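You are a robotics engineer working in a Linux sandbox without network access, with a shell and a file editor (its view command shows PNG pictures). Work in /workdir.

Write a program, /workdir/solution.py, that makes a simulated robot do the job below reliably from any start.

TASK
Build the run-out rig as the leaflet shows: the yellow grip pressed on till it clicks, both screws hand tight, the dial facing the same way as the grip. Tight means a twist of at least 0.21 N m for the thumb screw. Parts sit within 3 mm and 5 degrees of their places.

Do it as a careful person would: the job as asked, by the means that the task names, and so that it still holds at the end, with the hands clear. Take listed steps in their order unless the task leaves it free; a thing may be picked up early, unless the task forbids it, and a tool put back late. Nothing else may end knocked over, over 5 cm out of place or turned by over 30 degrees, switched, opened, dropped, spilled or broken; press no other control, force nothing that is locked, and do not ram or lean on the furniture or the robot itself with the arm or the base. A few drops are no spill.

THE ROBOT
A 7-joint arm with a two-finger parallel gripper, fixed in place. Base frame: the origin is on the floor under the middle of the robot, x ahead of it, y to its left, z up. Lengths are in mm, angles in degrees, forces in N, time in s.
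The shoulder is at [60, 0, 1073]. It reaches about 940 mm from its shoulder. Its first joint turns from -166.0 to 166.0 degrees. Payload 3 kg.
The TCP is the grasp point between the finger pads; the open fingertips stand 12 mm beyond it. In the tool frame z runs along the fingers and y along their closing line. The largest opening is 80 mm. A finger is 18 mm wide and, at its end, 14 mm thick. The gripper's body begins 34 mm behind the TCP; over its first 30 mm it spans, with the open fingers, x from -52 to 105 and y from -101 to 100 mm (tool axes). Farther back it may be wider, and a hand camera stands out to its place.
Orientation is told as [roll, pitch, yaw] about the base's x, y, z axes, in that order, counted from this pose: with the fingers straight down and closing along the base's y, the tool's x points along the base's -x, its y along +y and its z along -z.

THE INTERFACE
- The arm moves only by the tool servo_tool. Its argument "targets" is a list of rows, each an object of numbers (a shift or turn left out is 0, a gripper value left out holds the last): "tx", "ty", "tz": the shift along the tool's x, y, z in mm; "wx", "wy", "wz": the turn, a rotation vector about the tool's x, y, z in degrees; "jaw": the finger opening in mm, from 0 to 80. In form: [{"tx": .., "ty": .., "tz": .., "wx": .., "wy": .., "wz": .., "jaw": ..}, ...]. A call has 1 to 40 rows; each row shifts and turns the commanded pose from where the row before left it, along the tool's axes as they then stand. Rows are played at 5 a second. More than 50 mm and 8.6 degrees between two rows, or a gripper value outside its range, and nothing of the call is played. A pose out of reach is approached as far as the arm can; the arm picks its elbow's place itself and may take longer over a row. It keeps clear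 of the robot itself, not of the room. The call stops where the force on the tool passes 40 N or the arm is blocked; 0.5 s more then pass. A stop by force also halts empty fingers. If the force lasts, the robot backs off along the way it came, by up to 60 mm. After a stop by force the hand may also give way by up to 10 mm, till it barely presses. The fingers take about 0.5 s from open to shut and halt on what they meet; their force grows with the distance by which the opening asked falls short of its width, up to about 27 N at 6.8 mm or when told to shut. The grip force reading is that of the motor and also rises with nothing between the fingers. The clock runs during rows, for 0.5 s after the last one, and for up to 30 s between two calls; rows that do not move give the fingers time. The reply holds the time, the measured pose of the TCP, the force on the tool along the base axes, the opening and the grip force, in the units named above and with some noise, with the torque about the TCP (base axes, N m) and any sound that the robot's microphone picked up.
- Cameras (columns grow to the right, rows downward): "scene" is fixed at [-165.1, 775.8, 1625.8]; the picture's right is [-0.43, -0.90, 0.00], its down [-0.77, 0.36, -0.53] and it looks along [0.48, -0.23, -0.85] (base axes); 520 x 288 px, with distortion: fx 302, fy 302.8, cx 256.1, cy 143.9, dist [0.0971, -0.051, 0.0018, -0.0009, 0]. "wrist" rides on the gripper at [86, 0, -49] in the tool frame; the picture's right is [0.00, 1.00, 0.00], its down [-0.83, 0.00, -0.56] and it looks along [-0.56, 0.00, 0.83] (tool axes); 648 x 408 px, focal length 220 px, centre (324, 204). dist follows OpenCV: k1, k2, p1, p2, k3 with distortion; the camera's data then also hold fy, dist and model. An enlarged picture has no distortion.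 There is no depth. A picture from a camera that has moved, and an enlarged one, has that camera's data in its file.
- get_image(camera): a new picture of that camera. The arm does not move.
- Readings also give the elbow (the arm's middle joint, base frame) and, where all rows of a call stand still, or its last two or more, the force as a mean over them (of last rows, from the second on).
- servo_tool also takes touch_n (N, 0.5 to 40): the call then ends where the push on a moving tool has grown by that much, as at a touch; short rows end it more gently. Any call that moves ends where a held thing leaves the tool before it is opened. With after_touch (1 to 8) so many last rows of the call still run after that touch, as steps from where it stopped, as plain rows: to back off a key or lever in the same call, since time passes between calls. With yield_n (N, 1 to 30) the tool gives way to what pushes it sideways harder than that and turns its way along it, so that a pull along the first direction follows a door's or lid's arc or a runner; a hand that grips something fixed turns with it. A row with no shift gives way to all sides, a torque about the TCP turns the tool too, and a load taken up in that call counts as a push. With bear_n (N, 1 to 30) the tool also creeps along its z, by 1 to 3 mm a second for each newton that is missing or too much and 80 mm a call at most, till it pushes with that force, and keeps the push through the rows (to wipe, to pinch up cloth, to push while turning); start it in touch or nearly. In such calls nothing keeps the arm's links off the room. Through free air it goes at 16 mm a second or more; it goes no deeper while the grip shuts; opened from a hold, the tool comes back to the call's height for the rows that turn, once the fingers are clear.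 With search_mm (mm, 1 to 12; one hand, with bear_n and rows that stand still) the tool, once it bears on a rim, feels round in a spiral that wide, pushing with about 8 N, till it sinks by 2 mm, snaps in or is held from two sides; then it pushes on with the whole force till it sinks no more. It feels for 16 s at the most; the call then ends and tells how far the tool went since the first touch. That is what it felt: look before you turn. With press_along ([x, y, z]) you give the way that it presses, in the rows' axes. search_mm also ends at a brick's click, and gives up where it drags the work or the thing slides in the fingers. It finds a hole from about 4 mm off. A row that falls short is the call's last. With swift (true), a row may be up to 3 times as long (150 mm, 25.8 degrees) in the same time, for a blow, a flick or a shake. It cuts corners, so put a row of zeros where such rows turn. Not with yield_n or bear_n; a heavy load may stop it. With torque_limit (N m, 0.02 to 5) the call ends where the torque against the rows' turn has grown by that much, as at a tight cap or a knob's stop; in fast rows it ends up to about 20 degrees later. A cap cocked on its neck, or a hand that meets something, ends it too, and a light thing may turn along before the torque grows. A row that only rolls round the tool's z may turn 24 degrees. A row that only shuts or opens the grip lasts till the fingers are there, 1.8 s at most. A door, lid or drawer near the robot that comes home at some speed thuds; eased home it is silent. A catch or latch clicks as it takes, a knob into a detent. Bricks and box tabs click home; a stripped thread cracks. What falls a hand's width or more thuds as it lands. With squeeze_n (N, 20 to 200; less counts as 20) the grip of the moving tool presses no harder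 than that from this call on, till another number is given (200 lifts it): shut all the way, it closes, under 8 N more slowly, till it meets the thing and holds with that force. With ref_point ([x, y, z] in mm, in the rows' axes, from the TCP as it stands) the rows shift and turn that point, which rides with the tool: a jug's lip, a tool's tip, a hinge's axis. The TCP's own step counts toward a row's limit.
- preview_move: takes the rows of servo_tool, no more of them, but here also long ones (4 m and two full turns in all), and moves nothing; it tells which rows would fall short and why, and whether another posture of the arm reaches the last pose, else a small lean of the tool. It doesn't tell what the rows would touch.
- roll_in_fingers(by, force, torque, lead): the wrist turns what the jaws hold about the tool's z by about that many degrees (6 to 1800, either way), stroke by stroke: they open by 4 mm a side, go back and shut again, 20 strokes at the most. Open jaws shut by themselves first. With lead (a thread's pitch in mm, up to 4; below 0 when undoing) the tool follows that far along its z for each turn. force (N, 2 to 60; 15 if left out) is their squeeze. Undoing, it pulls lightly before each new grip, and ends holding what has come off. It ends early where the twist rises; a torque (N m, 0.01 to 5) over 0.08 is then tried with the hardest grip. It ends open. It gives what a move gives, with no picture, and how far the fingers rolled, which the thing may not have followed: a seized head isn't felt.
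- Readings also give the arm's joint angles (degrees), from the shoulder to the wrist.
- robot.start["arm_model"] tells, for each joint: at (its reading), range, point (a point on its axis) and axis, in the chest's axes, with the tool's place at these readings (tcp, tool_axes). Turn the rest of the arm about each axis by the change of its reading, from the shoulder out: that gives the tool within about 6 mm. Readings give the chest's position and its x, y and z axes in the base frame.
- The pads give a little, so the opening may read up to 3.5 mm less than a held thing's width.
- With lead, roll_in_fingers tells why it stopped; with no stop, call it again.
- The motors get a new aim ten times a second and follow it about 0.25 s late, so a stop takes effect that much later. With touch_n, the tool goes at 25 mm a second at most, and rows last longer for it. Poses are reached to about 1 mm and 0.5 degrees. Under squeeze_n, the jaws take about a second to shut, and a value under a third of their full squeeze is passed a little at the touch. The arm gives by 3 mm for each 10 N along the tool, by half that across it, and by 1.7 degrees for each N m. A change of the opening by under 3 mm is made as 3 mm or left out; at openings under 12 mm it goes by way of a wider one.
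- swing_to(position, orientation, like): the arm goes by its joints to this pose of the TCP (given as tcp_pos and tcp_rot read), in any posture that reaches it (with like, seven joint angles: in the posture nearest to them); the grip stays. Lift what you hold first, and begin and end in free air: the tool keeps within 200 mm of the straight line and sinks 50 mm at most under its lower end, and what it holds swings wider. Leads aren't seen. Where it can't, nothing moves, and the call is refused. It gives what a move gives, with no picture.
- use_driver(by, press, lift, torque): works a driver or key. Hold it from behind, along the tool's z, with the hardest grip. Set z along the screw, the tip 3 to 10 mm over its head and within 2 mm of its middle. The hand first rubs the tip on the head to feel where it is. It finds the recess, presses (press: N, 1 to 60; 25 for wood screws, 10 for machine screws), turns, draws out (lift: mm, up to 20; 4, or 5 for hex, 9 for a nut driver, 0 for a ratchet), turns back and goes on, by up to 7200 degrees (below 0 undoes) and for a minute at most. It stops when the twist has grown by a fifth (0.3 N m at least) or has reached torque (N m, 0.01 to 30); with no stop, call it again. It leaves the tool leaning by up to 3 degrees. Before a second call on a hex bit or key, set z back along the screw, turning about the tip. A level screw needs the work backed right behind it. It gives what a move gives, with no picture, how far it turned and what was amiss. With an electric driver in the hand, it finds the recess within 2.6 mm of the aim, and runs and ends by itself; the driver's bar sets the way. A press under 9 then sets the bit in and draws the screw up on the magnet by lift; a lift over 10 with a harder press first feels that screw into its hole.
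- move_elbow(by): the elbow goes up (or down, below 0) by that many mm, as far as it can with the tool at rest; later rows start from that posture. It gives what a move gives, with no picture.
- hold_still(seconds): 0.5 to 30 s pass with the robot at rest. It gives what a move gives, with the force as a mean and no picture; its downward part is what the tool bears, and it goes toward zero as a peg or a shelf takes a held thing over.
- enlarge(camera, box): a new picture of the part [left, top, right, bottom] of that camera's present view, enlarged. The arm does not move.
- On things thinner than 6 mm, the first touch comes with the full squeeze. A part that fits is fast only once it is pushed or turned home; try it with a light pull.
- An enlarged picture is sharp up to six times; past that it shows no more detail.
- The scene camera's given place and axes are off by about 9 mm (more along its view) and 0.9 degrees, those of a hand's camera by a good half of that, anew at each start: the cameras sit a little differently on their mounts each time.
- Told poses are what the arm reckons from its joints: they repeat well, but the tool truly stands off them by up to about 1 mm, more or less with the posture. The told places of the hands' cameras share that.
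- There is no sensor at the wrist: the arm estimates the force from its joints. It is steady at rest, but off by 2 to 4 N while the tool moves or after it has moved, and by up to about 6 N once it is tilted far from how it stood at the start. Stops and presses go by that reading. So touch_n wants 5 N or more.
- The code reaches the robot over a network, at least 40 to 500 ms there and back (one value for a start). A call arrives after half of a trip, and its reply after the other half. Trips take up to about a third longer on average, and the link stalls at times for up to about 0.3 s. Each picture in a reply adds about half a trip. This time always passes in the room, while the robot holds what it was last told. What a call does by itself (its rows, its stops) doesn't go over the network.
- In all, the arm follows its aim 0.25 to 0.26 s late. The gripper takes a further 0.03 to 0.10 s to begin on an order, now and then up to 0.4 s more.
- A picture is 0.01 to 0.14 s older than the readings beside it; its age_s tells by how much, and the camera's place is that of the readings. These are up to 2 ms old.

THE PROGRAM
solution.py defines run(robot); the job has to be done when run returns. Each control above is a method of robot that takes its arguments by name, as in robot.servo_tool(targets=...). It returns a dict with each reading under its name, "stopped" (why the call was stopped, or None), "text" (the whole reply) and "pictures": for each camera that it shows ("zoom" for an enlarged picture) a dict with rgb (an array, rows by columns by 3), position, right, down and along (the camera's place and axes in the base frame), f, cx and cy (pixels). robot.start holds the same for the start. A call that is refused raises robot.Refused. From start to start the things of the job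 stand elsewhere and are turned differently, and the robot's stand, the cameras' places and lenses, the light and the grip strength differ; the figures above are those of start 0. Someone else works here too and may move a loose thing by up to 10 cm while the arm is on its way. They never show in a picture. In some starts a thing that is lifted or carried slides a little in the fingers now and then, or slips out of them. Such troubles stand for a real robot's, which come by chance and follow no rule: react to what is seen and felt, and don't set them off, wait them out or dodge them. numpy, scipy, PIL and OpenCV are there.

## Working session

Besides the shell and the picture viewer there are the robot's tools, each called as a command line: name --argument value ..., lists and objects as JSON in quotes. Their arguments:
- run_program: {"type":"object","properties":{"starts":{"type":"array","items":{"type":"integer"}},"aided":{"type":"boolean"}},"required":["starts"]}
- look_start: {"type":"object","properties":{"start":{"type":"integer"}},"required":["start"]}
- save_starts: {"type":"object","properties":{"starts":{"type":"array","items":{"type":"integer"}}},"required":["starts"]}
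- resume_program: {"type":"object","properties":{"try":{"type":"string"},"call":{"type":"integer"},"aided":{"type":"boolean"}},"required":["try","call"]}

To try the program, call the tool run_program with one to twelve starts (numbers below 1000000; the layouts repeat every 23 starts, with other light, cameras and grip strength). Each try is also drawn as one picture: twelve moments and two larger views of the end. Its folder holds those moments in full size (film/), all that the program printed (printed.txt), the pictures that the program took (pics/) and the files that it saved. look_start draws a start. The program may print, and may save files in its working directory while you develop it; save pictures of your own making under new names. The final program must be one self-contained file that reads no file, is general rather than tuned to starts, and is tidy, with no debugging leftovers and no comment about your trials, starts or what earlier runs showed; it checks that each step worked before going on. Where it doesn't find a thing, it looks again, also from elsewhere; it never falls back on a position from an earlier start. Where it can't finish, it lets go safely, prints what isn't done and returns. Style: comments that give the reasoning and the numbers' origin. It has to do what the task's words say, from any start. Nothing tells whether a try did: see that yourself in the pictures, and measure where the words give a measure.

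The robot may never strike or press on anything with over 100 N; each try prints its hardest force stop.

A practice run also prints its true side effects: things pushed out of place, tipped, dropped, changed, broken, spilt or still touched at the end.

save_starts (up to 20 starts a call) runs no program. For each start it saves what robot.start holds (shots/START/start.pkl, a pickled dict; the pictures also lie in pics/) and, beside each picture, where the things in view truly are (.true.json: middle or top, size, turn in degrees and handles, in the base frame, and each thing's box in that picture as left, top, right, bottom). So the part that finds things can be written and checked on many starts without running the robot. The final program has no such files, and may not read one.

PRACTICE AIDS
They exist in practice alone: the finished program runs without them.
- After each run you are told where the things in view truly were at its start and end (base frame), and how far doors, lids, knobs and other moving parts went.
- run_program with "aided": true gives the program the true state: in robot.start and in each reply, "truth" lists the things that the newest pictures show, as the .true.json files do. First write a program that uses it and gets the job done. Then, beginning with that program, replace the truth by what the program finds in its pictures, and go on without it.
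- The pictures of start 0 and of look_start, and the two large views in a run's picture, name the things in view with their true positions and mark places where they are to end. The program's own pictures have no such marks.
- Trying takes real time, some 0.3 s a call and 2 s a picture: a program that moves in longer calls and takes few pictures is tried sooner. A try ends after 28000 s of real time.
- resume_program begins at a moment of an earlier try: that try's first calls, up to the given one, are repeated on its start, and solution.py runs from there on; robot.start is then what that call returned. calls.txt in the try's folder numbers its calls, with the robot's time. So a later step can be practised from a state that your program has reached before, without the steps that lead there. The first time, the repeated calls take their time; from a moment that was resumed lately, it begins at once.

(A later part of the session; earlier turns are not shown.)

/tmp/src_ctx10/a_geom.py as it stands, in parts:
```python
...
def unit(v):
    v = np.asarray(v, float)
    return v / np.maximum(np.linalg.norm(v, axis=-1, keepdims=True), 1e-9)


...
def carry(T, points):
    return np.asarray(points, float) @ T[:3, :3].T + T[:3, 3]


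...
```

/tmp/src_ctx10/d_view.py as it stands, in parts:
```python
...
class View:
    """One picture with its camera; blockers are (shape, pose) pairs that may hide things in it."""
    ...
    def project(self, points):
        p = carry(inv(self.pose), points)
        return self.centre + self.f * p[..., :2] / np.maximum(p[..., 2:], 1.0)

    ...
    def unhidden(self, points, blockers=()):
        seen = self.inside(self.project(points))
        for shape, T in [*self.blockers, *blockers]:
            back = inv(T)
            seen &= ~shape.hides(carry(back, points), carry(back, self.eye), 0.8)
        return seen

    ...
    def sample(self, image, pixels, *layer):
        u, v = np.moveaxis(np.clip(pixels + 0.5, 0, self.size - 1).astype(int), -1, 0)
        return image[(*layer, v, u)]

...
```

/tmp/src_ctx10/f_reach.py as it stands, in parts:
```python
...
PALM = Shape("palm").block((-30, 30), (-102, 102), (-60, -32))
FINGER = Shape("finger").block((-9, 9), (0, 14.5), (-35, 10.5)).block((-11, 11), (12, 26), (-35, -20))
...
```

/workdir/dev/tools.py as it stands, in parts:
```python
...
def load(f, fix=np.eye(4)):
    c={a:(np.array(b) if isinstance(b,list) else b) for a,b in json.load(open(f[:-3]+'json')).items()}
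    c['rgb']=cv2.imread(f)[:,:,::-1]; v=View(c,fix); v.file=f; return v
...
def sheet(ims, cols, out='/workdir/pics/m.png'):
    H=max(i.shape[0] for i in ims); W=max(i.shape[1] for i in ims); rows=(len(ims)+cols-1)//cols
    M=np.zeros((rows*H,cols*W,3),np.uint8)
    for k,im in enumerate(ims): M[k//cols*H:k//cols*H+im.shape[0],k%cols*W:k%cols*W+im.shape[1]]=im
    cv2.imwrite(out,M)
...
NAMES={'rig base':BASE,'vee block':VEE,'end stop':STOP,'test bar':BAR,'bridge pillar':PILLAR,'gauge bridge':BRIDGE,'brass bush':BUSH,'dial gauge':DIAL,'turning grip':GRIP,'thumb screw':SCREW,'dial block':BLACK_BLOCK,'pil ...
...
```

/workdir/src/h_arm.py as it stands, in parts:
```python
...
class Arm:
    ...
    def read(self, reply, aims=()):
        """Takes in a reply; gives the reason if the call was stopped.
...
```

View /tmp/m.png

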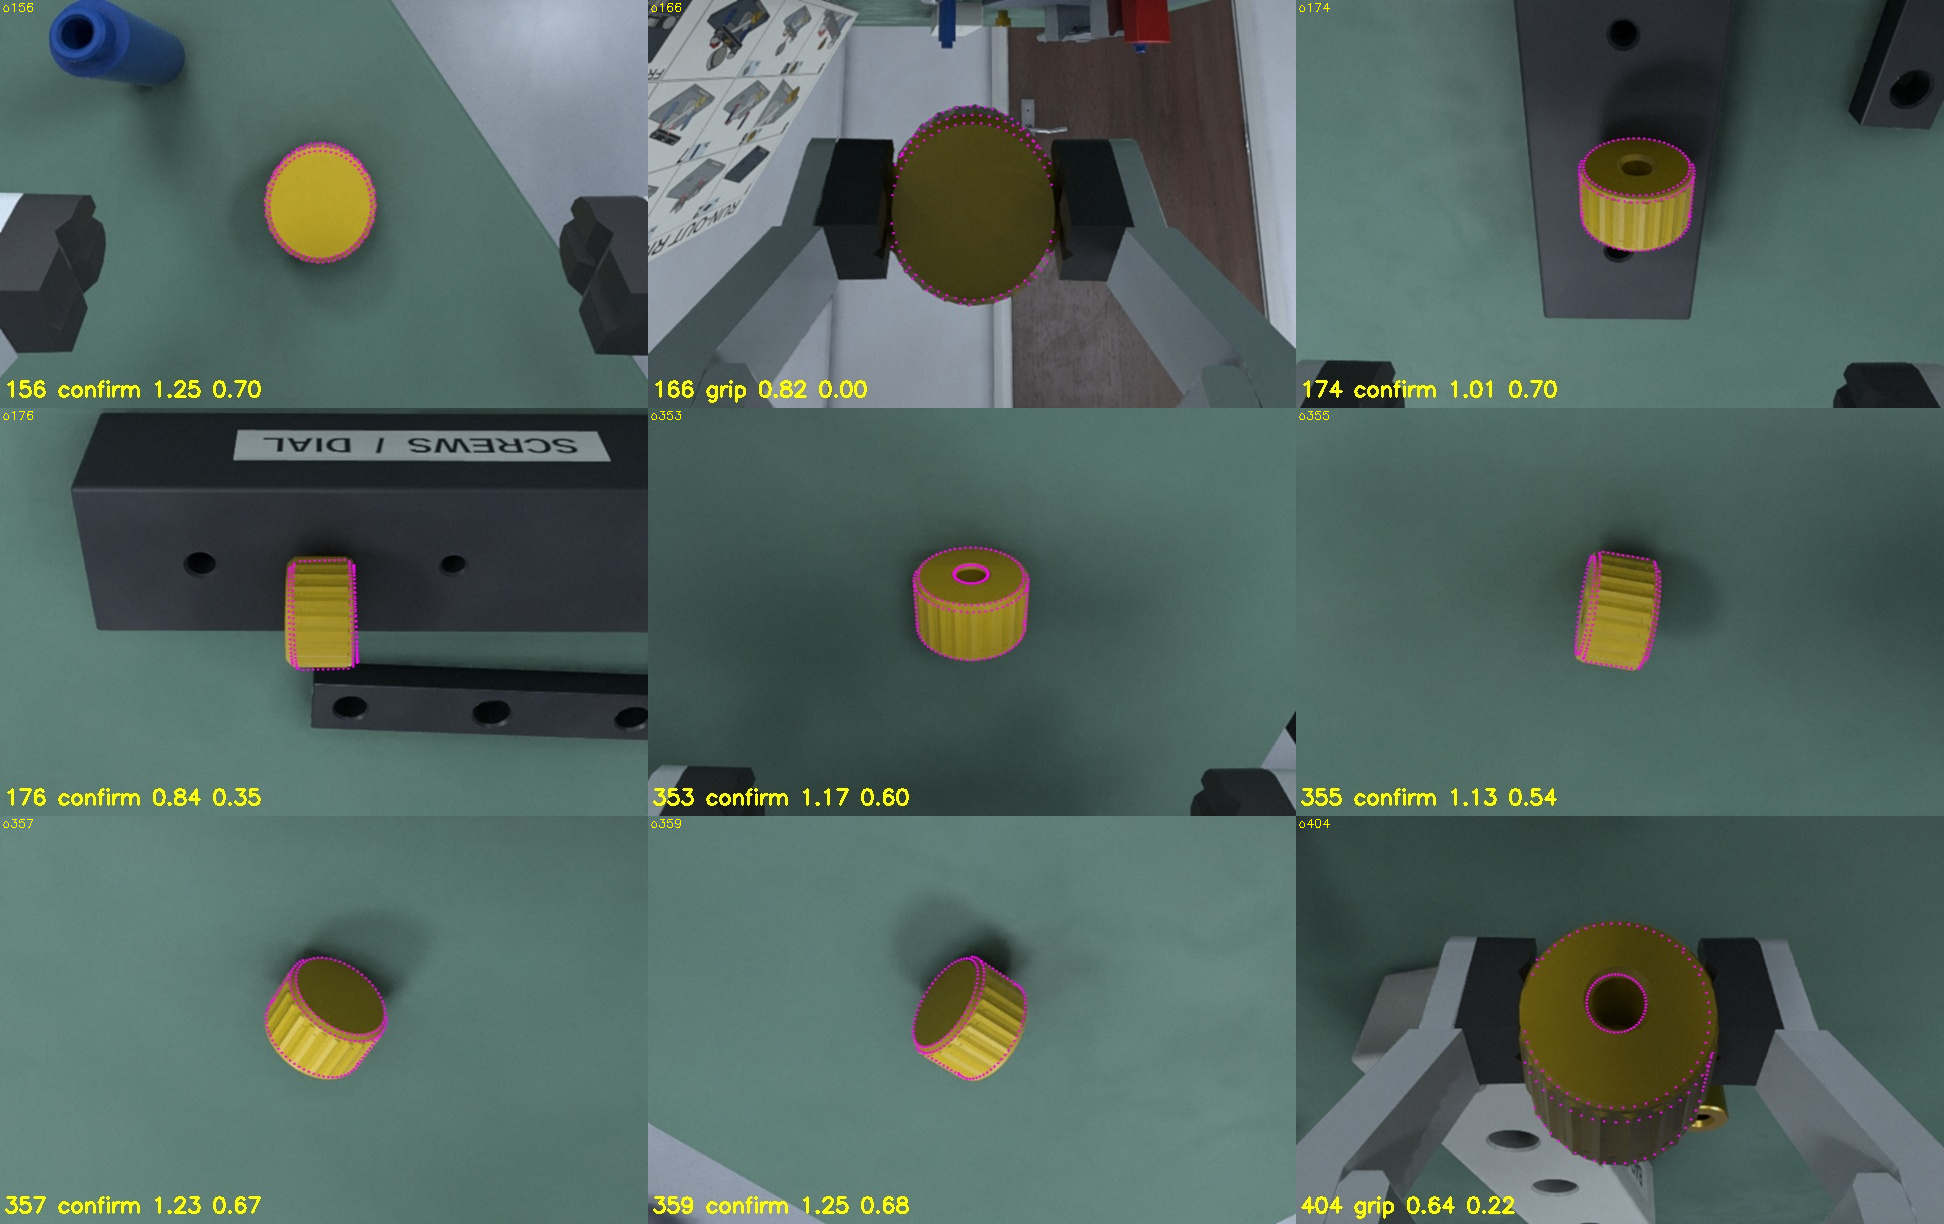

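```bash
cd /workdir; cat src/d_view.py; grep -n "GRIP" src/c_parts.py; sed -n 1,300p src/e_scene.py
```

```text
# ---------------------------------------------------------------- pictures and model fitting

# Ranges of the three tones (brightness, green, red against blue), counted from the table's.
COLOURS = {"table": ((-0.9, 0.5), (-0.07, 0.07), (-0.07, 0.07)),
           "slate": ((-0.8, 0.5), (-0.32, -0.14), (-0.2, -0.025)),
           "black": ((-2.0, -0.05), (-0.32, -0.14), (-0.025, 0.1)),
           "white": ((0.25, 2.0), (-0.32, -0.12), (0.03, 0.22)),
           "steel": ((-1.0, 2.0), (-0.32, -0.07), (-0.03, 0.14)),
           "red": ((-2.0, 1.0), (-1.5, -0.5), (0.5, 2.0)),
           "blue": ((-2.0, 1.0), (-0.6, 0.1), (-2.0, -0.35)),
           "yellow": ((-0.5, 1.0), (0.28, 1.0), (0.8, 2.2)),
           "brass": ((-1.6, 0.4), (-0.1, 0.36), (0.35, 1.35))}


class View:
    """One picture with its camera; blockers are (shape, pose) pairs that may hide things in it."""

    def __init__(self, picture, mount_fix=np.eye(4), blockers=()):
        self.rgb = np.asarray(picture["rgb"], np.uint8)
        axes = np.stack([picture["right"], picture["down"], picture["along"]], 1)
        self.told = frame(*Rotation.from_matrix(axes).as_matrix().T, picture["position"])
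        self.pose = self.told @ mount_fix
        self.f = float(picture["f"])
        self.centre = np.array([picture["cx"], picture["cy"]], float) - 0.5
        self.size = np.array(self.rgb.shape[1::-1])
        self.blockers = list(blockers)
        # Logarithms make contrast independent of the light; the two colour channels keep the
        # edges of steel that mirrors the table's brightness.
        r, g, b = cv2.split(np.log(cv2.GaussianBlur(self.rgb.astype(np.float32), (0, 0), 0.9) + 16))
        self.tones = cv2.merge([(r + g + b) / 3, 1.5 * (g - (r + b) / 2), r - b])
        self.maps = {}

    @property
    def eye(self):
        return self.pose[:3, 3]

    def project(self, points):
        p = carry(inv(self.pose), points)
        return self.centre + self.f * p[..., :2] / np.maximum(p[..., 2:], 1.0)

    def on_level(self, pixels, z):
        """Where the rays through these pixels meet the level plane at height z."""
        p = (np.asarray(pixels, float) - self.centre) / self.f
        ray = np.concatenate([p, np.ones_like(p[..., :1])], -1) @ self.pose[:3, :3].T
        return self.eye + ray * (z - self.eye[2]) / np.minimum(ray[..., 2:], -1e-3)

    def inside(self, pixels, margin=2):
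        return ((pixels >= margin) & (pixels < self.size - 1 - margin)).all(-1)

    def unhidden(self, points, blockers=()):
        seen = self.inside(self.project(points))
        for shape, T in [*self.blockers, *blockers]:
            back = inv(T)
            seen &= ~shape.hides(carry(back, points), carry(back, self.eye), 0.8)
        return seen

    def edges(self, shape, T, blockers=()):
        """The shape's visible edge points at pose T, their pixels and their normals in the picture."""
        points, tangents = shape.edges_from(carry(inv(T), self.eye))
        points, tangents = carry(T, points), tangents @ T[:3, :3].T
        pixels = self.project(points)
        along = self.project(points + 0.1 * tangents) - pixels
        scale = self.f / np.linalg.norm(points - self.eye, axis=1)
        keep = self.unhidden(points, blockers) & (np.linalg.norm(along, axis=1) > 0.025 * scale)
        return points[keep], pixels[keep], unit(along[keep]) @ [[0, 1], [-1, 0]]

    def sample(self, image, pixels, *layer):
        u, v = np.moveaxis(np.clip(pixels + 0.5, 0, self.size - 1).astype(int), -1, 0)
        return image[(*layer, v, u)]

    def coloured(self, colour, table, blur=1):
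        """The share of pixels round each one that have a colour, judged against the table's tones."""
        if (colour, blur) not in self.maps:
            low, high = np.transpose(COLOURS[colour]) + table
            self.maps[colour, blur] = cv2.blur(cv2.inRange(self.tones, low, high), (blur, blur))
        return self.maps[colour, blur]

    def directed(self, spread):
        """For eight directions, how clearly an edge of that normal passes within spread pixels."""
        if spread not in self.maps:
            du, dv = (cv2.Sobel(self.tones, cv2.CV_32F, i, 1 - i, scale=1 / 8) for i in (1, 0))
            uu, uv, vv = (cv2.transform(a, np.ones((1, 3))) for a in (du * du, du * dv, dv * dv))
            slope = np.sqrt(uu + vv) + 1e-6
            clear = np.clip((slope - 0.01) / 0.03, 0, 1)
            disc = cv2.getStructuringElement(cv2.MORPH_ELLIPSE, (2 * spread + 1,) * 2)
            layers = [((uu - vv) * np.cos(a) + 2 * uv * np.sin(a)) / slope ** 2 for a in np.arange(8) * np.pi / 4]
            self.maps[spread] = np.stack([cv2.dilate((255 * clear * np.clip(a, 0, 1) ** 2).astype(np.uint8), disc)
                                          for a in layers])
        return self.maps[spread]

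    def steps(self, pixels, normals, reach):
        """Offset along each normal of the likeliest edge within reach pixels, and the contrast across and along it."""
        k = np.arange(-int(reach) - 3, int(reach) + 4)
        lines = [(pixels + side * normals @ [[0, 1], [-1, 0]])[:, None] + k[:, None] * normals[:, None]
                 for side in (-1.5, 0, 1.5)]
        lines = [cv2.remap(self.tones, at.astype(np.float32), None, cv2.INTER_LINEAR, borderMode=cv2.BORDER_REPLICATE)
                 for at in lines]
        profile, drift = sum(lines) / 3, (lines[2] - lines[0]) / 3
        drift = np.linalg.norm(drift[:, 1:-3] + drift[:, 2:-2] + drift[:, 3:-1], axis=2) / 3
        slope = np.linalg.norm(profile[:, 2:] - profile[:, :-2], axis=2) / 2
        left, here, right, k = slope[:, :-2], slope[:, 1:-1], slope[:, 2:], k[2:-2]
        merit = np.where((here >= left) & (here > right), here / (here + 0.03), 0)
        best = (merit * np.exp(-(k / reach) ** 2)).argmax(1)
        i = np.arange(len(best)), best
        bend = np.minimum(left[i] - 2 * here[i] + right[i], -1e-6)
        return k[best] + np.clip((left[i] - right[i]) / (2 * bend), -1, 1), here[i] * (merit[i] > 0), drift[i]


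# Right fits have a proof of 0.45 (bare steel) to 0.85, wrong ones seldom more than 0.35.
SURE, FAIR = 0.47, 0.36


class Fit:
    """A fitted pose. Of the model's visible edges, support is the share that lies on some edge in
    the pictures, and proof the share that lies on one which also runs the same way."""

    def __init__(self, pose, hits, count, information):
        self.pose, self.count, self.information = pose, count, information
        self.support, self.proof = hits / (count + 20)
        self.evidence = hits[1] - 0.4 * count       # grows with each edge that shows, falls with each that doesn't


def fit(shape, T, views, doubt, reach=3.0, blockers=(), axes=np.eye(4), pivot=None, start=None):
    """Fits the shape's edges to the views, from up to reach mm off.

    doubt holds the standard deviations of T: three shifts along and three turns about the
    given axes, at the pivot (the shape's middle if none is given).
    """
    pivot = carry(T, shape.middle) if pivot is None else pivot
    local = frame(*axes[:3, :3].T, pivot)
    d = np.zeros(6) if start is None else to_six(inv(local) @ start @ inv(T) @ local)
    prior = np.diag(1 / np.square(np.asarray(doubt, float)))
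    now, information, hits, count = T, prior, np.zeros(2), 0
    for span in np.geomspace(reach, min(reach, 0.4), 8):
        moved = local @ from_six(d)
        now = moved @ inv(local) @ T
        rows, gaps, weights, widths, hits, count = [], [], [], [], np.zeros(2), 0
        for view in views:
            points, pixels, normals = view.edges(shape, now, blockers)
            if len(points) < 6:
                continue
            p = carry(inv(view.pose), points)
            scale = view.f / p[:, 2]                        # pixels per mm
            window = max(2.5, span * np.median(scale))
            offset, contrast, drift = view.steps(pixels, normals, window)
            push = np.c_[normals, -(normals * p[:, :2]).sum(1) / p[:, 2]]
            push = push @ view.pose[:3, :3].T @ local[:3, :3]
            lever = (points - moved[:3, 3]) @ local[:3, :3]
            rows.append(np.c_[push, np.radians(np.cross(lever, push))])
            gaps.append(offset / scale)
            # Neighbouring samples share their errors (bevels, highlights), so each one counts
            # as good to only 0.6 mm and a pixel.
            clear = np.clip((contrast - 0.006) / 0.012, 0, 1)
            weights.append(clear / (0.36 + 1 / scale ** 2))
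            widths.append(window / scale)
            aligned = np.clip((contrast - 2 * drift - 0.004) / 0.01, 0, 1)
            hits += np.array([clear, aligned]) @ (np.abs(offset) < np.maximum(1.5, 0.5 * scale))
            count += len(points)
        if not rows:
            break
        J, gap, weight, width = (np.concatenate(a) for a in (rows, gaps, weights, widths))
        step = np.zeros(6)
        for _ in range(4):
            w = weight / (1 + ((gap - J @ step) / (0.4 * width)) ** 2) ** 2
            information = J.T @ (J * w[:, None]) + prior
            step = np.linalg.solve(information, J.T @ (w * gap) - prior @ d)
        d = d + step
        now = local @ from_six(d) @ inv(local) @ T
    return Fit(now, hits, count, information)


def solve_mount(views, fits, shape):
    """The wrist camera's mounting error and the shape's pose, from its fits in single views.

    The thing stands flat on the table. The mount is off by about 3 mm across the view, 7 mm
    along it and 0.5 degrees.
    """
    roots = []
    for view, found in zip(views, fits):
        # What the arm's own reckoning adds: 0.25 mm among the close views, 1 mm for the far ones.
        far = np.linalg.norm(view.eye - found.pose[:3, 3]) > 400
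        slack = np.diag(np.square([0.25] * 3 + [0.03] * 3)) * (16 if far else 1)
        roots.append(np.linalg.cholesky(np.linalg.inv(np.linalg.inv(found.information) + slack)).T)
    first = fits[0].pose

    def unpack(x):
        at = first[:3, 3] + [x[6], x[7], 0]
        return from_six(x[:6]), shift(at[0], at[1], TABLE + x[8]) @ turn(Z, heading(first[:3, 0]) + x[9])

    def misfit(x):
        fix, T = unpack(x)
        out = [x[:3] / (3.5, 3.5, 7), x[3:6] / 0.5, [x[8] / 0.7]]
        for view, found, root in zip(views, fits, roots):
            seen = view.pose @ inv(view.told @ fix) @ T
            local = shift(*carry(found.pose, shape.middle))
            out.append(root @ to_six(inv(local) @ seen @ inv(found.pose) @ local))
        return np.concatenate(out)

    return unpack(least_squares(misfit, np.zeros(10), loss="soft_l1", f_scale=2.0).x)
182:VEE, STOP, BAR, GRIP, PILLAR = make_vee(), make_stop(), make_bar(), make_grip(), make_pillar()


# ---------------------------------------------------------------- the things on the table

def nearest_views(views, point):
    """The three views that have a point nearest to their middle."""
    return sorted(views, key=lambda v: np.abs((v.project(point) - v.centre) / v.size).max())[:3]


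def ranked(found):
    return sorted(found, key=lambda pair: -pair[0])


class Thing:
    """One part or fixture.

    pose is None while its place is unknown; seat is its pose on the base once it is fitted, home
    where it stood before a nudge, last where it was last held, and decoys where it only seemed to be.
    """

    def __init__(self, kind, pose=None):
        self.kind, self.pose, self.seat, self.home, self.last, self.decoys = kind, pose, None, None, None, []

    def lose(self):
        """Forgets a pose that has proved wrong."""
        self.decoys.append(self.middle)
        self.pose, self.last = None, self.middle if self.last is None else self.last

    @property
    def middle(self):
        return carry(self.pose, self.kind.middle)

    @property
    def askew(self):
        """Whether it leans on something, instead of standing upright or lying in one of its own ways."""
        ups = self.kind.twins(self.pose, 4)[:, 2, :3]
        return max((ups @ rest[2, :3]).max() for rest in [UP, *self.kind.rests]) < np.cos(np.radians(6))

    def distance(self, point):
        return np.linalg.norm(carry(self.pose, self.kind.bulk) - point, axis=1).min()


class Relief:
    """The height of the tallest thing over each square millimetre of the table."""

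    LOW, SIZE = (-500, -700), (2000, 1800)

    def __init__(self, things):
        self.height = np.full(self.SIZE, TABLE, np.float32)
        self.grown = {0: self.height}
        for thing in things:
            for normals, offsets, corners in thing.kind.solids:
                normals = normals @ thing.pose[:3, :3].T
                offsets = offsets + normals @ thing.pose[:3, 3] + 0.3     # half a cell, so that no rim is missed
                cells = self.cells(carry(thing.pose, corners))
                (i0, j0), (i1, j1) = np.min(cells, 1), np.max(cells, 1) + 1
                i, j = np.mgrid[i0:i1, j0:j1]
                rise = np.where(np.abs(normals[:, 2]) < 1e-6, 1e-6, normals[:, 2])
                z = (offsets - (np.dstack([j, i]) + self.LOW) @ normals[:, :2].T) / rise
                top, bottom = z[..., rise > 0].min(-1), z[..., rise < 0].max(-1)
                patch = self.height[i0:i1, j0:j1]
                patch[:] = np.maximum(patch, np.where(top > bottom, top - 0.3, TABLE))

    def cells(self, points):
        j, i = ((points[..., k] + (0.5 - self.LOW[k])).astype(np.int32) for k in (0, 1))
        return np.clip(i, 0, self.SIZE[0] - 1), np.clip(j, 0, self.SIZE[1] - 1)

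    def under(self, points, within=0):
        """The greatest height within so many mm sideways of each point."""
        if within not in self.grown:
            form = cv2.MORPH_ELLIPSE if within < 10 else cv2.MORPH_RECT
            self.grown[within] = cv2.dilate(self.height, cv2.getStructuringElement(form, (2 * within + 1,) * 2))
        return self.grown[within][self.cells(points)]

    def room(self, poses, skin, within):
        """For each pose, how high a body stays over all that is within so many mm of it sideways."""
        rooms = [np.zeros(0)]
        for k in range(0, len(poses), 200):
            points = carry_all(poses[k:k + 200], skin)
            rooms.append((points[..., 2] - self.under(points, within)).min(1))
        return np.concatenate(rooms)


class Scene:
    """What is known of the table and the things on it."""

    def __init__(self):
        # Large things come first: they hide and carry the small ones.
        self.things = [Thing(kind) for kind in (*FIXTURES, BRIDGE, DIAL, STOP, GRIP, BUSH, PILLAR, PILLAR,
                                                BAR, VEE, VEE, SCREW, SCREW)]
        self.base, self.tones, self.outline = self.all(BASE)[0], None, None
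        self.height_doubt = 6.0     # of things on the table, till the camera is calibrated

    def all(self, kind):
        return [t for t in self.things if t.kind is kind]

    def known(self, *left_out):
        return [t for t in self.things if t.pose is not None and t not in left_out]

    def blockers(self, *left_out):
        return [(t.kind, t.pose) for t in self.known(*left_out)]

    def loose(self, *left_out):
        """The known things that can be gripped and aren't yet part of the rig."""
        return [t for t in self.known(*left_out) if t.seat is None and t.kind.holds]

    def riders(self, thing):
        """The loose things that stand on or in this one."""
        relief = Relief([thing])
        return [t for t in self.loose(thing) if relief.under(t.middle, 3) > TABLE + 1 and t.middle[2] > thing.middle[2] + 8]

    @contextmanager
    def supposing(self, poses):
        """Lets things stand at other poses for a while, or (with None) be gone."""
        real = {thing: thing.pose for thing in poses}
        try:
            for thing in poses:
                thing.pose = poses[thing]
            yield
        finally:
            for thing in poses:
                thing.pose = real[thing]

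    def learn_table(self, views):
        """The table's tones, which follow the light and the camera's cast, and its outline."""
        tones = np.vstack([view.tones[::4, ::4].reshape(-1, 3) for view in views])
        self.tones = np.median(tones[np.abs(tones[:, 1] - np.percentile(tones[:, 1], 85)) < 0.06], 0)
        cells = np.dstack([*np.mgrid[-500:1300:5, -700:1300:5], np.full((360, 400), TABLE)])
        green = seen = 0
        for view in views:
            pixels = view.project(cells)
            inside = view.inside(pixels)
            green, seen = green + inside * view.sample(view.coloured("table", self.tones), pixels) / 255, seen + inside
        solid = cv2.morphologyEx((green > 0.7 * seen).astype(np.uint8), cv2.MORPH_OPEN, np.ones((5, 5)))
        self.outline = cv2.convexHull(cells[solid > 0, :2].astype(np.float32))[:, 0]

    def inset(self, points):
        """How far points lie inside the table's outline."""
        inward = unit((np.roll(self.outline, -1, 0) - self.outline) @ [[0, 1], [-1, 0]])
        return (points[..., :2] @ inward.T - (self.outline * inward).sum(1)).min(-1)

    def guesses(self, thing, views, rest, relief, on_top):
        """Rough poses in one way of lying, with scores: a search over places and headings."""
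        kind, blockers = thing.kind, self.blockers(thing)
        core = carry(rest, kind.core)
        rest = shift(-core[0], -core[1]) @ rest
        step = np.clip(kind.radius / 14, 3, 15)
        low, high = self.outline.min(0), self.outline.max(0)
        cells = np.mgrid[low[0]:high[0]:step, low[1]:high[1]:step].reshape(2, -1).T
        cells = np.c_[cells, relief.under(cells)]
        level = (relief.under(cells, 2) < cells[:, 2] + 1) & (cells[:, 2] < TABLE + 45)
        cells = cells[(cells[:, 2] > TABLE + 1) & level if on_top else cells[:, 2] <= TABLE + 1]
        spots = cells + core[2] * Z
        share = np.array([view.sample(view.coloured(kind.colour, self.tones, 11), view.project(spots))
                          * view.inside(view.project(spots), 8) for view in views]) / 255
        keep = np.flatnonzero(share.max(0) > 0.4)
        # The floor beyond the table's edge has the colours of the large things, which stand well inside it.
        keep = keep[self.inset(cells[keep]) > (60 if kind in FIXTURES else 12 - kind.radius / 3)]
        seen = np.array([view.unhidden(spots[keep], blockers) for view in views]).reshape(len(views), -1)
        cells = cells[keep[(share[:, keep] * seen).sum(0) > 0.3 * np.maximum(seen.sum(0), 1)]]

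        upright = abs(rest[2, 2]) > 0.99
        headings = [0] if upright and not kind.period else np.arange(0, kind.period if upright else 360, 12)
        tiles = np.unique(np.floor(cells[:, :2] / (30 * step)), axis=0, return_inverse=True)[1].ravel()
        out = []
        for tile in np.unique(tiles):
            places = cells[tiles == tile]
            middle = places.mean(0)
            near = nearest_views(views, middle)
            scores = np.array([[1, 0.5, 0.6] @ self.scores(kind, shift(*middle) @ turn(Z, yaw) @ rest,
                                                           places - middle, near[:2], step) for yaw in headings])
            for _ in range(2):
                k, i = np.unravel_index(scores.argmax(), scores.shape)
                out.append((scores[k, i], shift(*places[i]) @ turn(Z, headings[k]) @ rest, step))
                scores[:, np.linalg.norm(places - places[i], axis=1) < 6 * step] = 0
        return [g for g in out if g[0] > 0]

    def narrow(self, thing, T, views, step):
        """A rough pose, improved on ever finer grids."""
        kind, blockers, swing = thing.kind, self.blockers(thing), 6.0
        while step > 2:
            step = min(step / 2, 6)
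            offsets = step * np.mgrid[-8:9, -8:9, 0:1].reshape(3, -1).T
            poses = [about(carry(T, kind.middle), turn(Z, k * swing)) @ T for k in (0, -0.5, 0.5, -1, 1)]
            scores = np.array([[1, 0.1, 0.3] @ self.scores(kind, P, offsets, views, step, blockers) for P in poses])
            k, i = np.unravel_index((scores - 1e-3 * np.linalg.norm(offsets, axis=1)).argmax(), scores.shape)
            T, swing = shift(*offsets[i]) @ poses[k], swing / 2
        return T

    def scores(self, kind, T, offsets, views, step, blockers=()):
        """For the part at T, moved by each offset: the shares of its edges that show within
        about step mm, of its bulk that has its colour, and of its surroundings that are table."""
        corners = carry(T, kind.corners)
        ways = np.linspace(0, 2 * np.pi, 12, endpoint=False)
        ways = (3 + 1.5 * step) * np.c_[np.cos(ways), np.sin(ways)]
        rim = cv2.convexHull((corners[:, None, :2] + ways).reshape(-1, 2).astype(np.float32))[:, 0]
        rim = np.vstack([rim, rim[:1]])
        run = np.r_[0, np.cumsum(np.linalg.norm(np.diff(rim, axis=0), axis=1))]
        marks = np.linspace(0, run[-1], 40, endpoint=False)
        halo = np.c_[np.interp(marks, run, rim[:, 0]), np.interp(marks, run, rim[:, 1]), np.full(40, TABLE)]
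        bulk = carry(T, kind.bulk)
        sums, counts = np.outer([0, 0, 3.0], np.ones(len(offsets))), np.full((3, len(offsets)), 5.0)
        for view in views:
            scale = view.f / np.linalg.norm(T[:3, 3] - view.eye)
            points, _, normals = (a[::1 + len(a) // 80] for a in view.edges(kind, T, blockers))
            layer = np.round(np.arctan2(normals[:, 1], normals[:, 0]) * 8 / np.pi).astype(int) % 8
            tests = ((points, view.directed(int(np.ceil(0.6 * step * scale))), layer),
                     (bulk[view.unhidden(bulk, blockers)], view.coloured(kind.colour, self.tones)),
                     (halo[view.unhidden(halo, [(kind, T), *blockers])], view.coloured("table", self.tones)))
            for k, (cloud, image, *index) in enumerate(tests):
                pixels = view.project(cloud + offsets[:, None])
                inside = view.inside(pixels)
                sums[k] += (view.sample(image, pixels, *index) * inside).sum(1) / 255
                counts[k] += inside.sum(1)
        return sums / counts

    def impossible(self, thing, T):
        """Whether the thing at T would be off the table, or inside another one."""
        points = carry(T, thing.kind.bulk)
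        return self.inset(points.mean(0)) < 1 or any(kind.contains(carry(inv(pose), points), -1).mean() > 0.25
                                                     for kind, pose in self.blockers(thing))

    def search(self, thing, views, thorough=False):
        """Poses that the thing may have, as (merit, fit), the likeliest first.

        A thorough search also tries its unusual ways of lying and the tops of flat things.
        """
        kind, blockers = thing.kind, self.blockers(thing)
        relief = Relief(t for t in self.known(thing) if t.kind in (*FIXTURES, BRIDGE))
        cases = itertools.product(kind.rests, (False, True)) if thorough else [(kind.rests[0], False)]
        guesses = [g for rest, on_top in cases for g in self.guesses(thing, views, rest, relief, on_top)]
        guesses = [(T, step) for _, T, step in ranked(guesses) if not self.impossible(thing, T)][:60]
        # The search took no account of what the known things hide, which wrongs a part that lies against one.
        guesses = sorted(guesses, key=lambda g: -np.dot([1, 0.5, 0.6], self.scores(
            kind, g[0], np.zeros((1, 3)), nearest_views(views, g[0][:3, 3]), g[1], blockers)[:, 0]))[:5]
        heights = [0]
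        if kind in FIXTURES:    # till the camera is calibrated, they seem higher or lower by more than one fit bridges
            guesses, heights = guesses[:3], [0, -8, 8, -16, 16] if self.height_doubt > 1 else [0]
        found = self.rate(thing, [self.narrow(thing, shift(z=dz) @ T, nearest_views(views, T[:3, 3]), step)
                                  for T, step in guesses for dz in heights], views)
        if found and kind in (BASE, *HOLDERS):      # only pins and holes tell their sides apart
            return self.rate(thing, [found[0][1].pose @ turn(Z, a) for a in range(0, 360, 90 if kind is BASE else 180)], views)
        return found

    def follow(self, thing, T, views):
        """The thing's best (merit, fit) at T or within 20 mm of it."""
        return self.rate(thing, [T, self.narrow(thing, T, nearest_views(views, T[:3, 3]), 5)], views)[0]

    def lowered(self, kind, T, views, relief, reach, step):
        """The part in the attitude of T, let down onto the likeliest place within reach mm; as (score, pose)."""
        grid = np.mgrid[-reach:reach + 1:step, -reach:reach + 1:step, 0:1].reshape(3, -1).T
        points = carry(T, kind.hull)
        grid[:, 2] = (relief.under(points + grid[:, None]) - points[:, 2]).max(1)
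        level = np.median(grid[:, 2]) * Z
        scores = [1, 0.3, 0] @ self.scores(kind, shift(*level) @ T, grid - level, views, step)
        return scores.max(), shift(*grid[scores.argmax()]) @ T

    def lean(self, thing, poses, views):
        """Like rate, for a part that may lean on others and be tilted from these poses by 20 degrees."""
        kind, relief, dice = thing.kind, Relief(self.known(thing)), np.random.default_rng(0)
        for spread, step, keep in ((8, 4, 10), (5, 2.5, 8), (2.5, 1.5, 6)):
            tries = [[about(carry(T, kind.middle), turn(wobble, spread)) @ T
                      for wobble in [0 * Z, *dice.normal(size=(20 + 60 // len(poses), 3))]] for T in poses]
            found = [ranked(self.lowered(kind, T, views, relief, 3 * step, step) for T in family)[0] for family in tries]
            poses = [T for _, T in ranked(found)[:keep]]
        return self.rate(thing, poses, views, free=True)

    def tumbled(self, thing, views, spot, reach):
        """Like search, for a part that may lean in any attitude on what is within reach mm of a spot."""
        kind, relief, dice = thing.kind, Relief(self.known(thing)), np.random.default_rng(0)
        # Half of the trial attitudes are quite random, half are near the part's own ways of lying.
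        turns = [frame(*R.T, (0, 0, 0)) for R in Rotation.from_quat(dice.normal(size=(700, 4))).as_matrix()]
        turns += [turn(Z, dice.uniform(0, 360)) @ turn(dice.normal(size=3), 14) @ rest
                  for rest in itertools.islice(itertools.cycle(kind.rests), 700)]
        poses = [shift(*spot - carry(T, kind.middle)) @ T for T in turns[::1 if kind.period else 2]
                 if kind is not BRIDGE or T[2, 2] > 0]     # the bridge is the same either way up
        found = ranked(self.lowered(kind, T, views, relief, reach, np.clip(kind.radius / 7, 4.5, 8)) for T in poses)
        return self.lean(thing, [T for _, T in found[:16]], views)

    def rate(self, thing, poses, views, free=False):
        """Fits the thing from each pose; gives (merit, fit) pairs, the best first.

        Unless it is free or askew, it keeps the height and the tilt at which it rests.
        """
        kind, blockers, found = thing.kind, self.blockers(thing), []
        for T in poses:
            bulk = carry(T, kind.bulk)
            framed = {view: view.inside(view.project(bulk)) for view in views}
            near = [view for view in views if framed[view].mean() > 0.1]
            doubt = [3, 5, 5] if free or Thing(kind, T).askew else [self.height_doubt, 0.05, 0.05]
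            result = fit(kind, T, near, [5, 5, *doubt, 5], 3.5 if free else 2.5, blockers)
            _, colour, clear = self.scores(kind, result.pose, np.zeros((1, 3)), near, 2.5, blockers)[:, 0]
            gap = carry(result.pose, kind.corners)[:, 2].min() - TABLE
            if gap < 2 and kind not in FIXTURES:    # the table's height is better known than the fit's
                result.pose = shift(z=-gap) @ result.pose
            # A pose that is mostly hidden is borne out by a few chance edges.
            bare = max([view.unhidden(bulk[framed[view]], blockers).mean() for view in near], default=0)
            merit = ((result.support + result.proof) / 2 + 0.3 * colour + 0.3 * clear) * min(1, bare / 0.4)
            found.append((merit - 0.5 * (kind not in FIXTURES and self.impossible(thing, result.pose)), result))
        return ranked(found)
```

```bash
cd /workdir; grep -n -A12 "def make_grip" src/c_parts.py; grep -n -B1 -A22 "^class Kind" src/c_parts.py; cat dev/tools.py | head -80; cat > /tmp/collect.py <<'E'
import glob,pickle
out=[]
for f in sorted(glob.glob('/workdir/runs/0[23]*/v*.pkl')):
    try: d=pickle.load(open(f,'rb'))
    except Exception as e: continue
    if len(d)>=7 and d[5] and d[5][0][0]=='grip': out.append(f)
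print(len(out)); open('/tmp/gripviews.txt','w').write('\n'.join(out))
E
python3 /tmp/collect.py
```

```text
131:def make_grip():
132-    kind = Kind("grip", "yellow", 0).rod(15.2, 0, 18, rims=(1.2, 1.2)).hole(4.5, 0, gap=0.5)
133-    kind.held(Y, 30, 0, (0, 0, 9)).held(Y, 30, 0.2, (0, 0, 13)).held(Z, 18, SPARE + 1, (0, 0, 9))
134-    return kind.lies(UP, OVER, turn(Y, 90))
135-
136-
137-def make_pillar():
138-    kind = Kind("pillar", "blue", 0).rod(9, 0, 52, rims=(1, 0.5)).rod(6, 52, 59, rims=(0, 1)).ring(3.8, 59)
139-    kind.held(Y, 18, 0, (0, 0, 40)).held(Y, 18, SPARE, (0, 0, 8), (0, 0, 24)).held(Z, 59, SPARE, (0, 0, 29.5))
140-    return kind.lies(UP, turn(Y, 90), OVER)
141-
142-
143-def make_bridge():
20-
21:class Kind(Shape):
22-    """A sort of part.
23-
24-    It looks the same after a turn by `period` degrees about its z axis (0: round). rests are
25-    the ways it can lie on a level surface, the usual one first. holds are the places for the
26-    fingers: (middle of the touch, closing line, width, penalty).
27-    """
28-
29-    def __init__(self, name, colour, period):
30-        super().__init__(name)
31-        self.colour, self.period, self.rests, self.holds = colour, period, [], []
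32-
33-    @cached_property
34-    def bulk(self):
35-        """Forty points spread through the part, drawn in from its surface."""
36-        points = np.random.default_rng(0).uniform(self.corners.min(0), self.corners.max(0), (20000, 3))
37-        return points[self.contains(points, -1)][:40]
38-
39-    @cached_property
40-    def hull(self):
41-        return self.skin(4)
42-
43-    @cached_property
import glob, json, os, sys, pickle
for _f in sorted(glob.glob('/workdir/src/[a-y]_*.py')): exec(compile(open(_f).read(), _f, 'exec'))
np.set_printoptions(precision=2, suppress=True, linewidth=170)
def load(f, fix=np.eye(4)):
    c={a:(np.array(b) if isinstance(b,list) else b) for a,b in json.load(open(f[:-3]+'json')).items()}
    c['rgb']=cv2.imread(f)[:,:,::-1]; v=View(c,fix); v.file=f; return v
def pics(run, kind='zoom'): return sorted(glob.glob(f'/workdir/runs/{run}/pics/*_{kind}.png'))
def overlay(view, items, k=2, crop=None):
    im=cv2.resize(view.rgb[:,:,::-1],None,fx=k,fy=k,interpolation=cv2.INTER_CUBIC)
    for shape,T in items:
        _,px,_=view.edges(shape,T)
        for u,v in (px+.5)*k-.5: cv2.circle(im,(int(round(u*16)),int(round(v*16))),14,(255,0,255),-1,cv2.LINE_AA,4)
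    return im
def sheet(ims, cols, out='/workdir/pics/m.png'):
    H=max(i.shape[0] for i in ims); W=max(i.shape[1] for i in ims); rows=(len(ims)+cols-1)//cols
    M=np.zeros((rows*H,cols*W,3),np.uint8)
    for k,im in enumerate(ims): M[k//cols*H:k//cols*H+im.shape[0],k%cols*W:k%cols*W+im.shape[1]]=im
    cv2.imwrite(out,M)
def rectify(view, T, x0,x1,y0,y1, k=10, grid=5):
    xs=x0+(np.arange(int((x1-x0)*k))+.5)/k; ys=y1-(np.arange(int((y1-y0)*k))+.5)/k
    P=np.stack([*np.meshgrid(xs,ys),np.zeros((len(ys),len(xs)))],-1)
    im=cv2.remap(view.rgb[:,:,::-1].copy(),view.project(carry(T,P)).astype(np.float32),None,cv2.INTER_CUBIC)
    if grid:
        for x in np.arange(np.ceil(x0/grid)*grid,x1,grid):
            for y in np.arange(np.ceil(y0/grid)*grid,y1,grid):
                cv2.circle(im,(int((x-x0)*k),int((y1-y)*k)),2 if x==0 or y==0 else 1,(255,0,255),-1)
            if x%(2*grid)==0: cv2.putText(im,f'{x:.0f}',(int((x-x0)*k)-6,10),0,.35,(0,255,255),1)
        for y in np.arange(np.ceil(y0/grid)*grid,y1,grid):
            if y%(2*grid)==0: cv2.putText(im,f'{y:.0f}',(0,int((y1-y)*k)+4),0,.35,(0,255,255),1)
    return im
def truth(run): 
    d={}
    for t in json.load(open(f'/workdir/runs/{run}/truth0.json')): d[(t['name'],tuple(t['centre']))]=t
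    return list(d.values())
RUNS=[f'010_start{s}' for s in (0,1,2,26,4,5,6,7,8,32)]+[f'011_start{s}' for s in range(10,18)]
NAMES={'rig base':BASE,'vee block':VEE,'end stop':STOP,'test bar':BAR,'bridge pillar':PILLAR,'gauge bridge':BRIDGE,'brass bush':BUSH,'dial gauge':DIAL,'turning grip':GRIP,'thumb screw':SCREW,'dial block':BLACK_BLOCK,'pillar block':WHITE_BLOCK,'leaflet':LEAFLET}
def survey(run):
    log=json.load(open(f'/workdir/runs/{run}/log.json')); V=[load(f) for f in pics(run)]
    return [v for v,l in zip(V,log) if l[0]=='s'],[v for v,l in zip(V,log) if l[0]=='c']
def calibrated(run):
    S,C=survey(run); d=pickle.load(open(f'/tmp/scene_{run}.pkl','rb')); sc=Scene(); sc.tones,sc.outline,fix=d[-3:]
    for v in S+C: v.pose=v.told@fix
    return S,C,sc,d[:-3]
def zooms(run):
    """All enlarged pictures of a logged run by call number, as Arm.picture makes them (without the mount fix)."""
    import re
    calls=[int(l.split()[0]) for l in open(f'/workdir/runs/{run}/calls.txt') if l.split()[-1]=='enlarge']
    P={}
    for l in open(f'/workdir/runs/{run}/log.txt'):
        m=re.match(r'\[(\d+)\] +\. .* p \[([^\]]*)\]',l)
        if m: P[int(m[1])]=np.array(eval(m[2]))
    class Z_(dict):
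        def __missing__(s,n):
            v=load(files[n]); p=P[max(k for k in P if k<n)]
            v.told[:3,3]=p+v.told[:3,:3]@-inv(CAMERA)[:3,3]; v.pose=v.told.copy(); v.tool=v.told@inv(CAMERA)
            v.blockers=[(PALM,v.tool),*((FINGER,T) for T in finger_poses(v.tool,80))]; s[n]=v; return v
    files=dict(zip(calls,pics(run))); z=Z_(); z.calls=[c for c in calls if c in files]; return z
def state(run,name='t00'):
    d=pickle.load(open(f'/workdir/runs/{run}/{name}.pkl','rb')); sc=Scene(); sc.tones,sc.outline=d['tones'],d['outline']; sc.height_doubt=.5
    for t,(p,s) in zip(sc.things,d['things']): t.pose,t.seat=p,s
    return sc,d['fix'],d['call']
449
```

```bash
cd /workdir; cat > dev/gripface.py <<'E'
exec(open('/workdir/dev/tools.py').read())
KINDS={k.name:k for k in list(NAMES.values())+[PALM,FINGER]}
def stored(f):
    jpg,pose,ff,centre,tool,items,bl=pickle.load(open(f,'rb'))
    v=View(dict(rgb=cv2.imdecode(jpg,1)[:,:,::-1],right=pose[:3,0],down=pose[:3,1],along=pose[:3,2],position=pose[:3,3],f=ff,cx=centre[0]+.5,cy=centre[1]+.5))
    v.blockers=[(KINDS[n],T) for n,T in bl if n in KINDS]; return v,items[0][1]
def spot(view,T):
    out=[]
    for z,n in((0,-1),(18,1)):
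        c=carry(T,(0,0,z)); cosv=unit(view.eye-c)@T[:3,2]*n
        if cosv<.1: continue
        g=np.mgrid[-11:11.1:.75,-11:11.1:.75,0:1].reshape(3,-1).T; r=np.linalg.norm(g,axis=1); g=g[r<11]; r=r[r<11]
        P=carry(T,g+z*Z); seen=view.unhidden(P)
        b=view.sample(view.tones,view.project(P))[:,0]
        if seen[r<6].mean()<.9 or seen.mean()<.6: continue
        # plane fit on ring
        A=np.c_[np.ones(len(g)),g[:,:2]]; ring=(r>7)&seen
        co=np.linalg.lstsq(A[ring],b[ring],rcond=None)[0]; res=b-A@co
        inner=(r<6)&seen
        out.append((z,cosv,np.std(res[inner]),np.std(res[ring]),np.std(b[inner]),np.median(b[ring])-np.percentile(b[inner],10),view.f/np.linalg.norm(view.eye-c)))
    return out
if __name__=='__main__':
    R=[]
    for f in open('/tmp/gripviews.txt').read().split():
        v,T=stored(f)
        for o in spot(v,T): R.append((f,*o))
    pickle.dump(R,open('/tmp/gf.pkl','wb'))
    for z in(0,18):
        A=np.array([r[2:] for r in R if r[1]==z]); print(z,len(A))
        for k,n in enumerate(['cos','std in(res)','std ring','std in','depth','scale']): print(n,np.percentile(A[:,k],[0,2,5,10,25,50,75,90,95,98,100]).round(3).tolist())
E
python3 dev/gripface.py
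```

```text
0 114
cos [0.108, 0.137, 0.165, 0.316, 0.537, 0.729, 0.865, 0.91, 0.973, 0.984, 0.992]
std in(res) [0.009, 0.01, 0.014, 0.016, 0.246, 0.332, 0.398, 0.439, 0.511, 0.551, 0.595]
std ring [0.003, 0.004, 0.007, 0.01, 0.013, 0.016, 0.025, 0.031, 0.039, 0.042, 0.077]
std in [0.009, 0.012, 0.016, 0.021, 0.234, 0.327, 0.391, 0.436, 0.51, 0.551, 0.596]
depth [0.008, 0.016, 0.019, 0.046, 0.408, 0.673, 0.878, 1.042, 1.393, 1.449, 1.526]
scale [1.228, 1.231, 1.282, 2.284, 3.55, 3.762, 5.536, 6.189, 6.462, 6.744, 7.141]
18 242
cos [0.107, 0.177, 0.363, 0.431, 0.59, 0.708, 0.913, 0.988, 0.998, 1.0, 1.0]
std in(res) [0.003, 0.004, 0.005, 0.006, 0.009, 0.011, 0.019, 0.027, 0.123, 0.42, 0.52]
std ring [0.005, 0.006, 0.007, 0.008, 0.01, 0.013, 0.023, 0.034, 0.041, 0.053, 0.141]
std in [0.006, 0.007, 0.008, 0.009, 0.012, 0.019, 0.028, 0.05, 0.1, 0.421, 0.52]
depth [-0.03, -0.011, -0.002, 0.005, 0.012, 0.018, 0.03, 0.074, 0.155, 1.035, 1.256]
scale [1.38, 2.201, 3.398, 3.474, 3.556, 3.812, 5.416, 5.551, 5.909, 6.414, 6.631]
```

```bash
cd /workdir; cat > /tmp/g2.py <<'E'
import sys; sys.argv=['x']; __name__='m'
exec(open('/workdir/dev/gripface.py').read())
R=pickle.load(open('/tmp/gf.pkl','rb'))
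sel=sorted([r for r in R if (r[1]==0 and r[6]<.4) or (r[1]==18 and r[6]>.06)],key=lambda r:r[6])
ims=[]
for r in sel:
    v,T=stored(r[0]); c=v.project(carry(T,(0,0,9))); h=24*r[7]
    M=np.float32([[75/h,0,75-c[0]*75/h],[0,75/h,75-c[1]*75/h]]); im=cv2.warpAffine(v.rgb[:,:,::-1].copy(),M,(150,150))
    p=M@np.r_[v.project(carry(T,(0,0,r[1]))),1]; cv2.circle(im,(int(p[0]),int(p[1])),2,(255,0,255),-1)
    cv2.putText(im,f"{'H' if r[1]==0 else 'B'} d{r[6]:.2f} c{r[2]:.2f}",(0,12),0,.45,(255,255,255),1)
    cv2.putText(im,r[0].split('/')[-2][:3]+'_'+r[0].split('/')[-2][9:]+' '+r[0][-7:-4],(0,146),0,.45,(0,255,255),1); ims.append(im)
print(len(ims)); sheet(ims,12,'/tmp/m.png')
E
python3 /tmp/g2.py
```

```text
57
```

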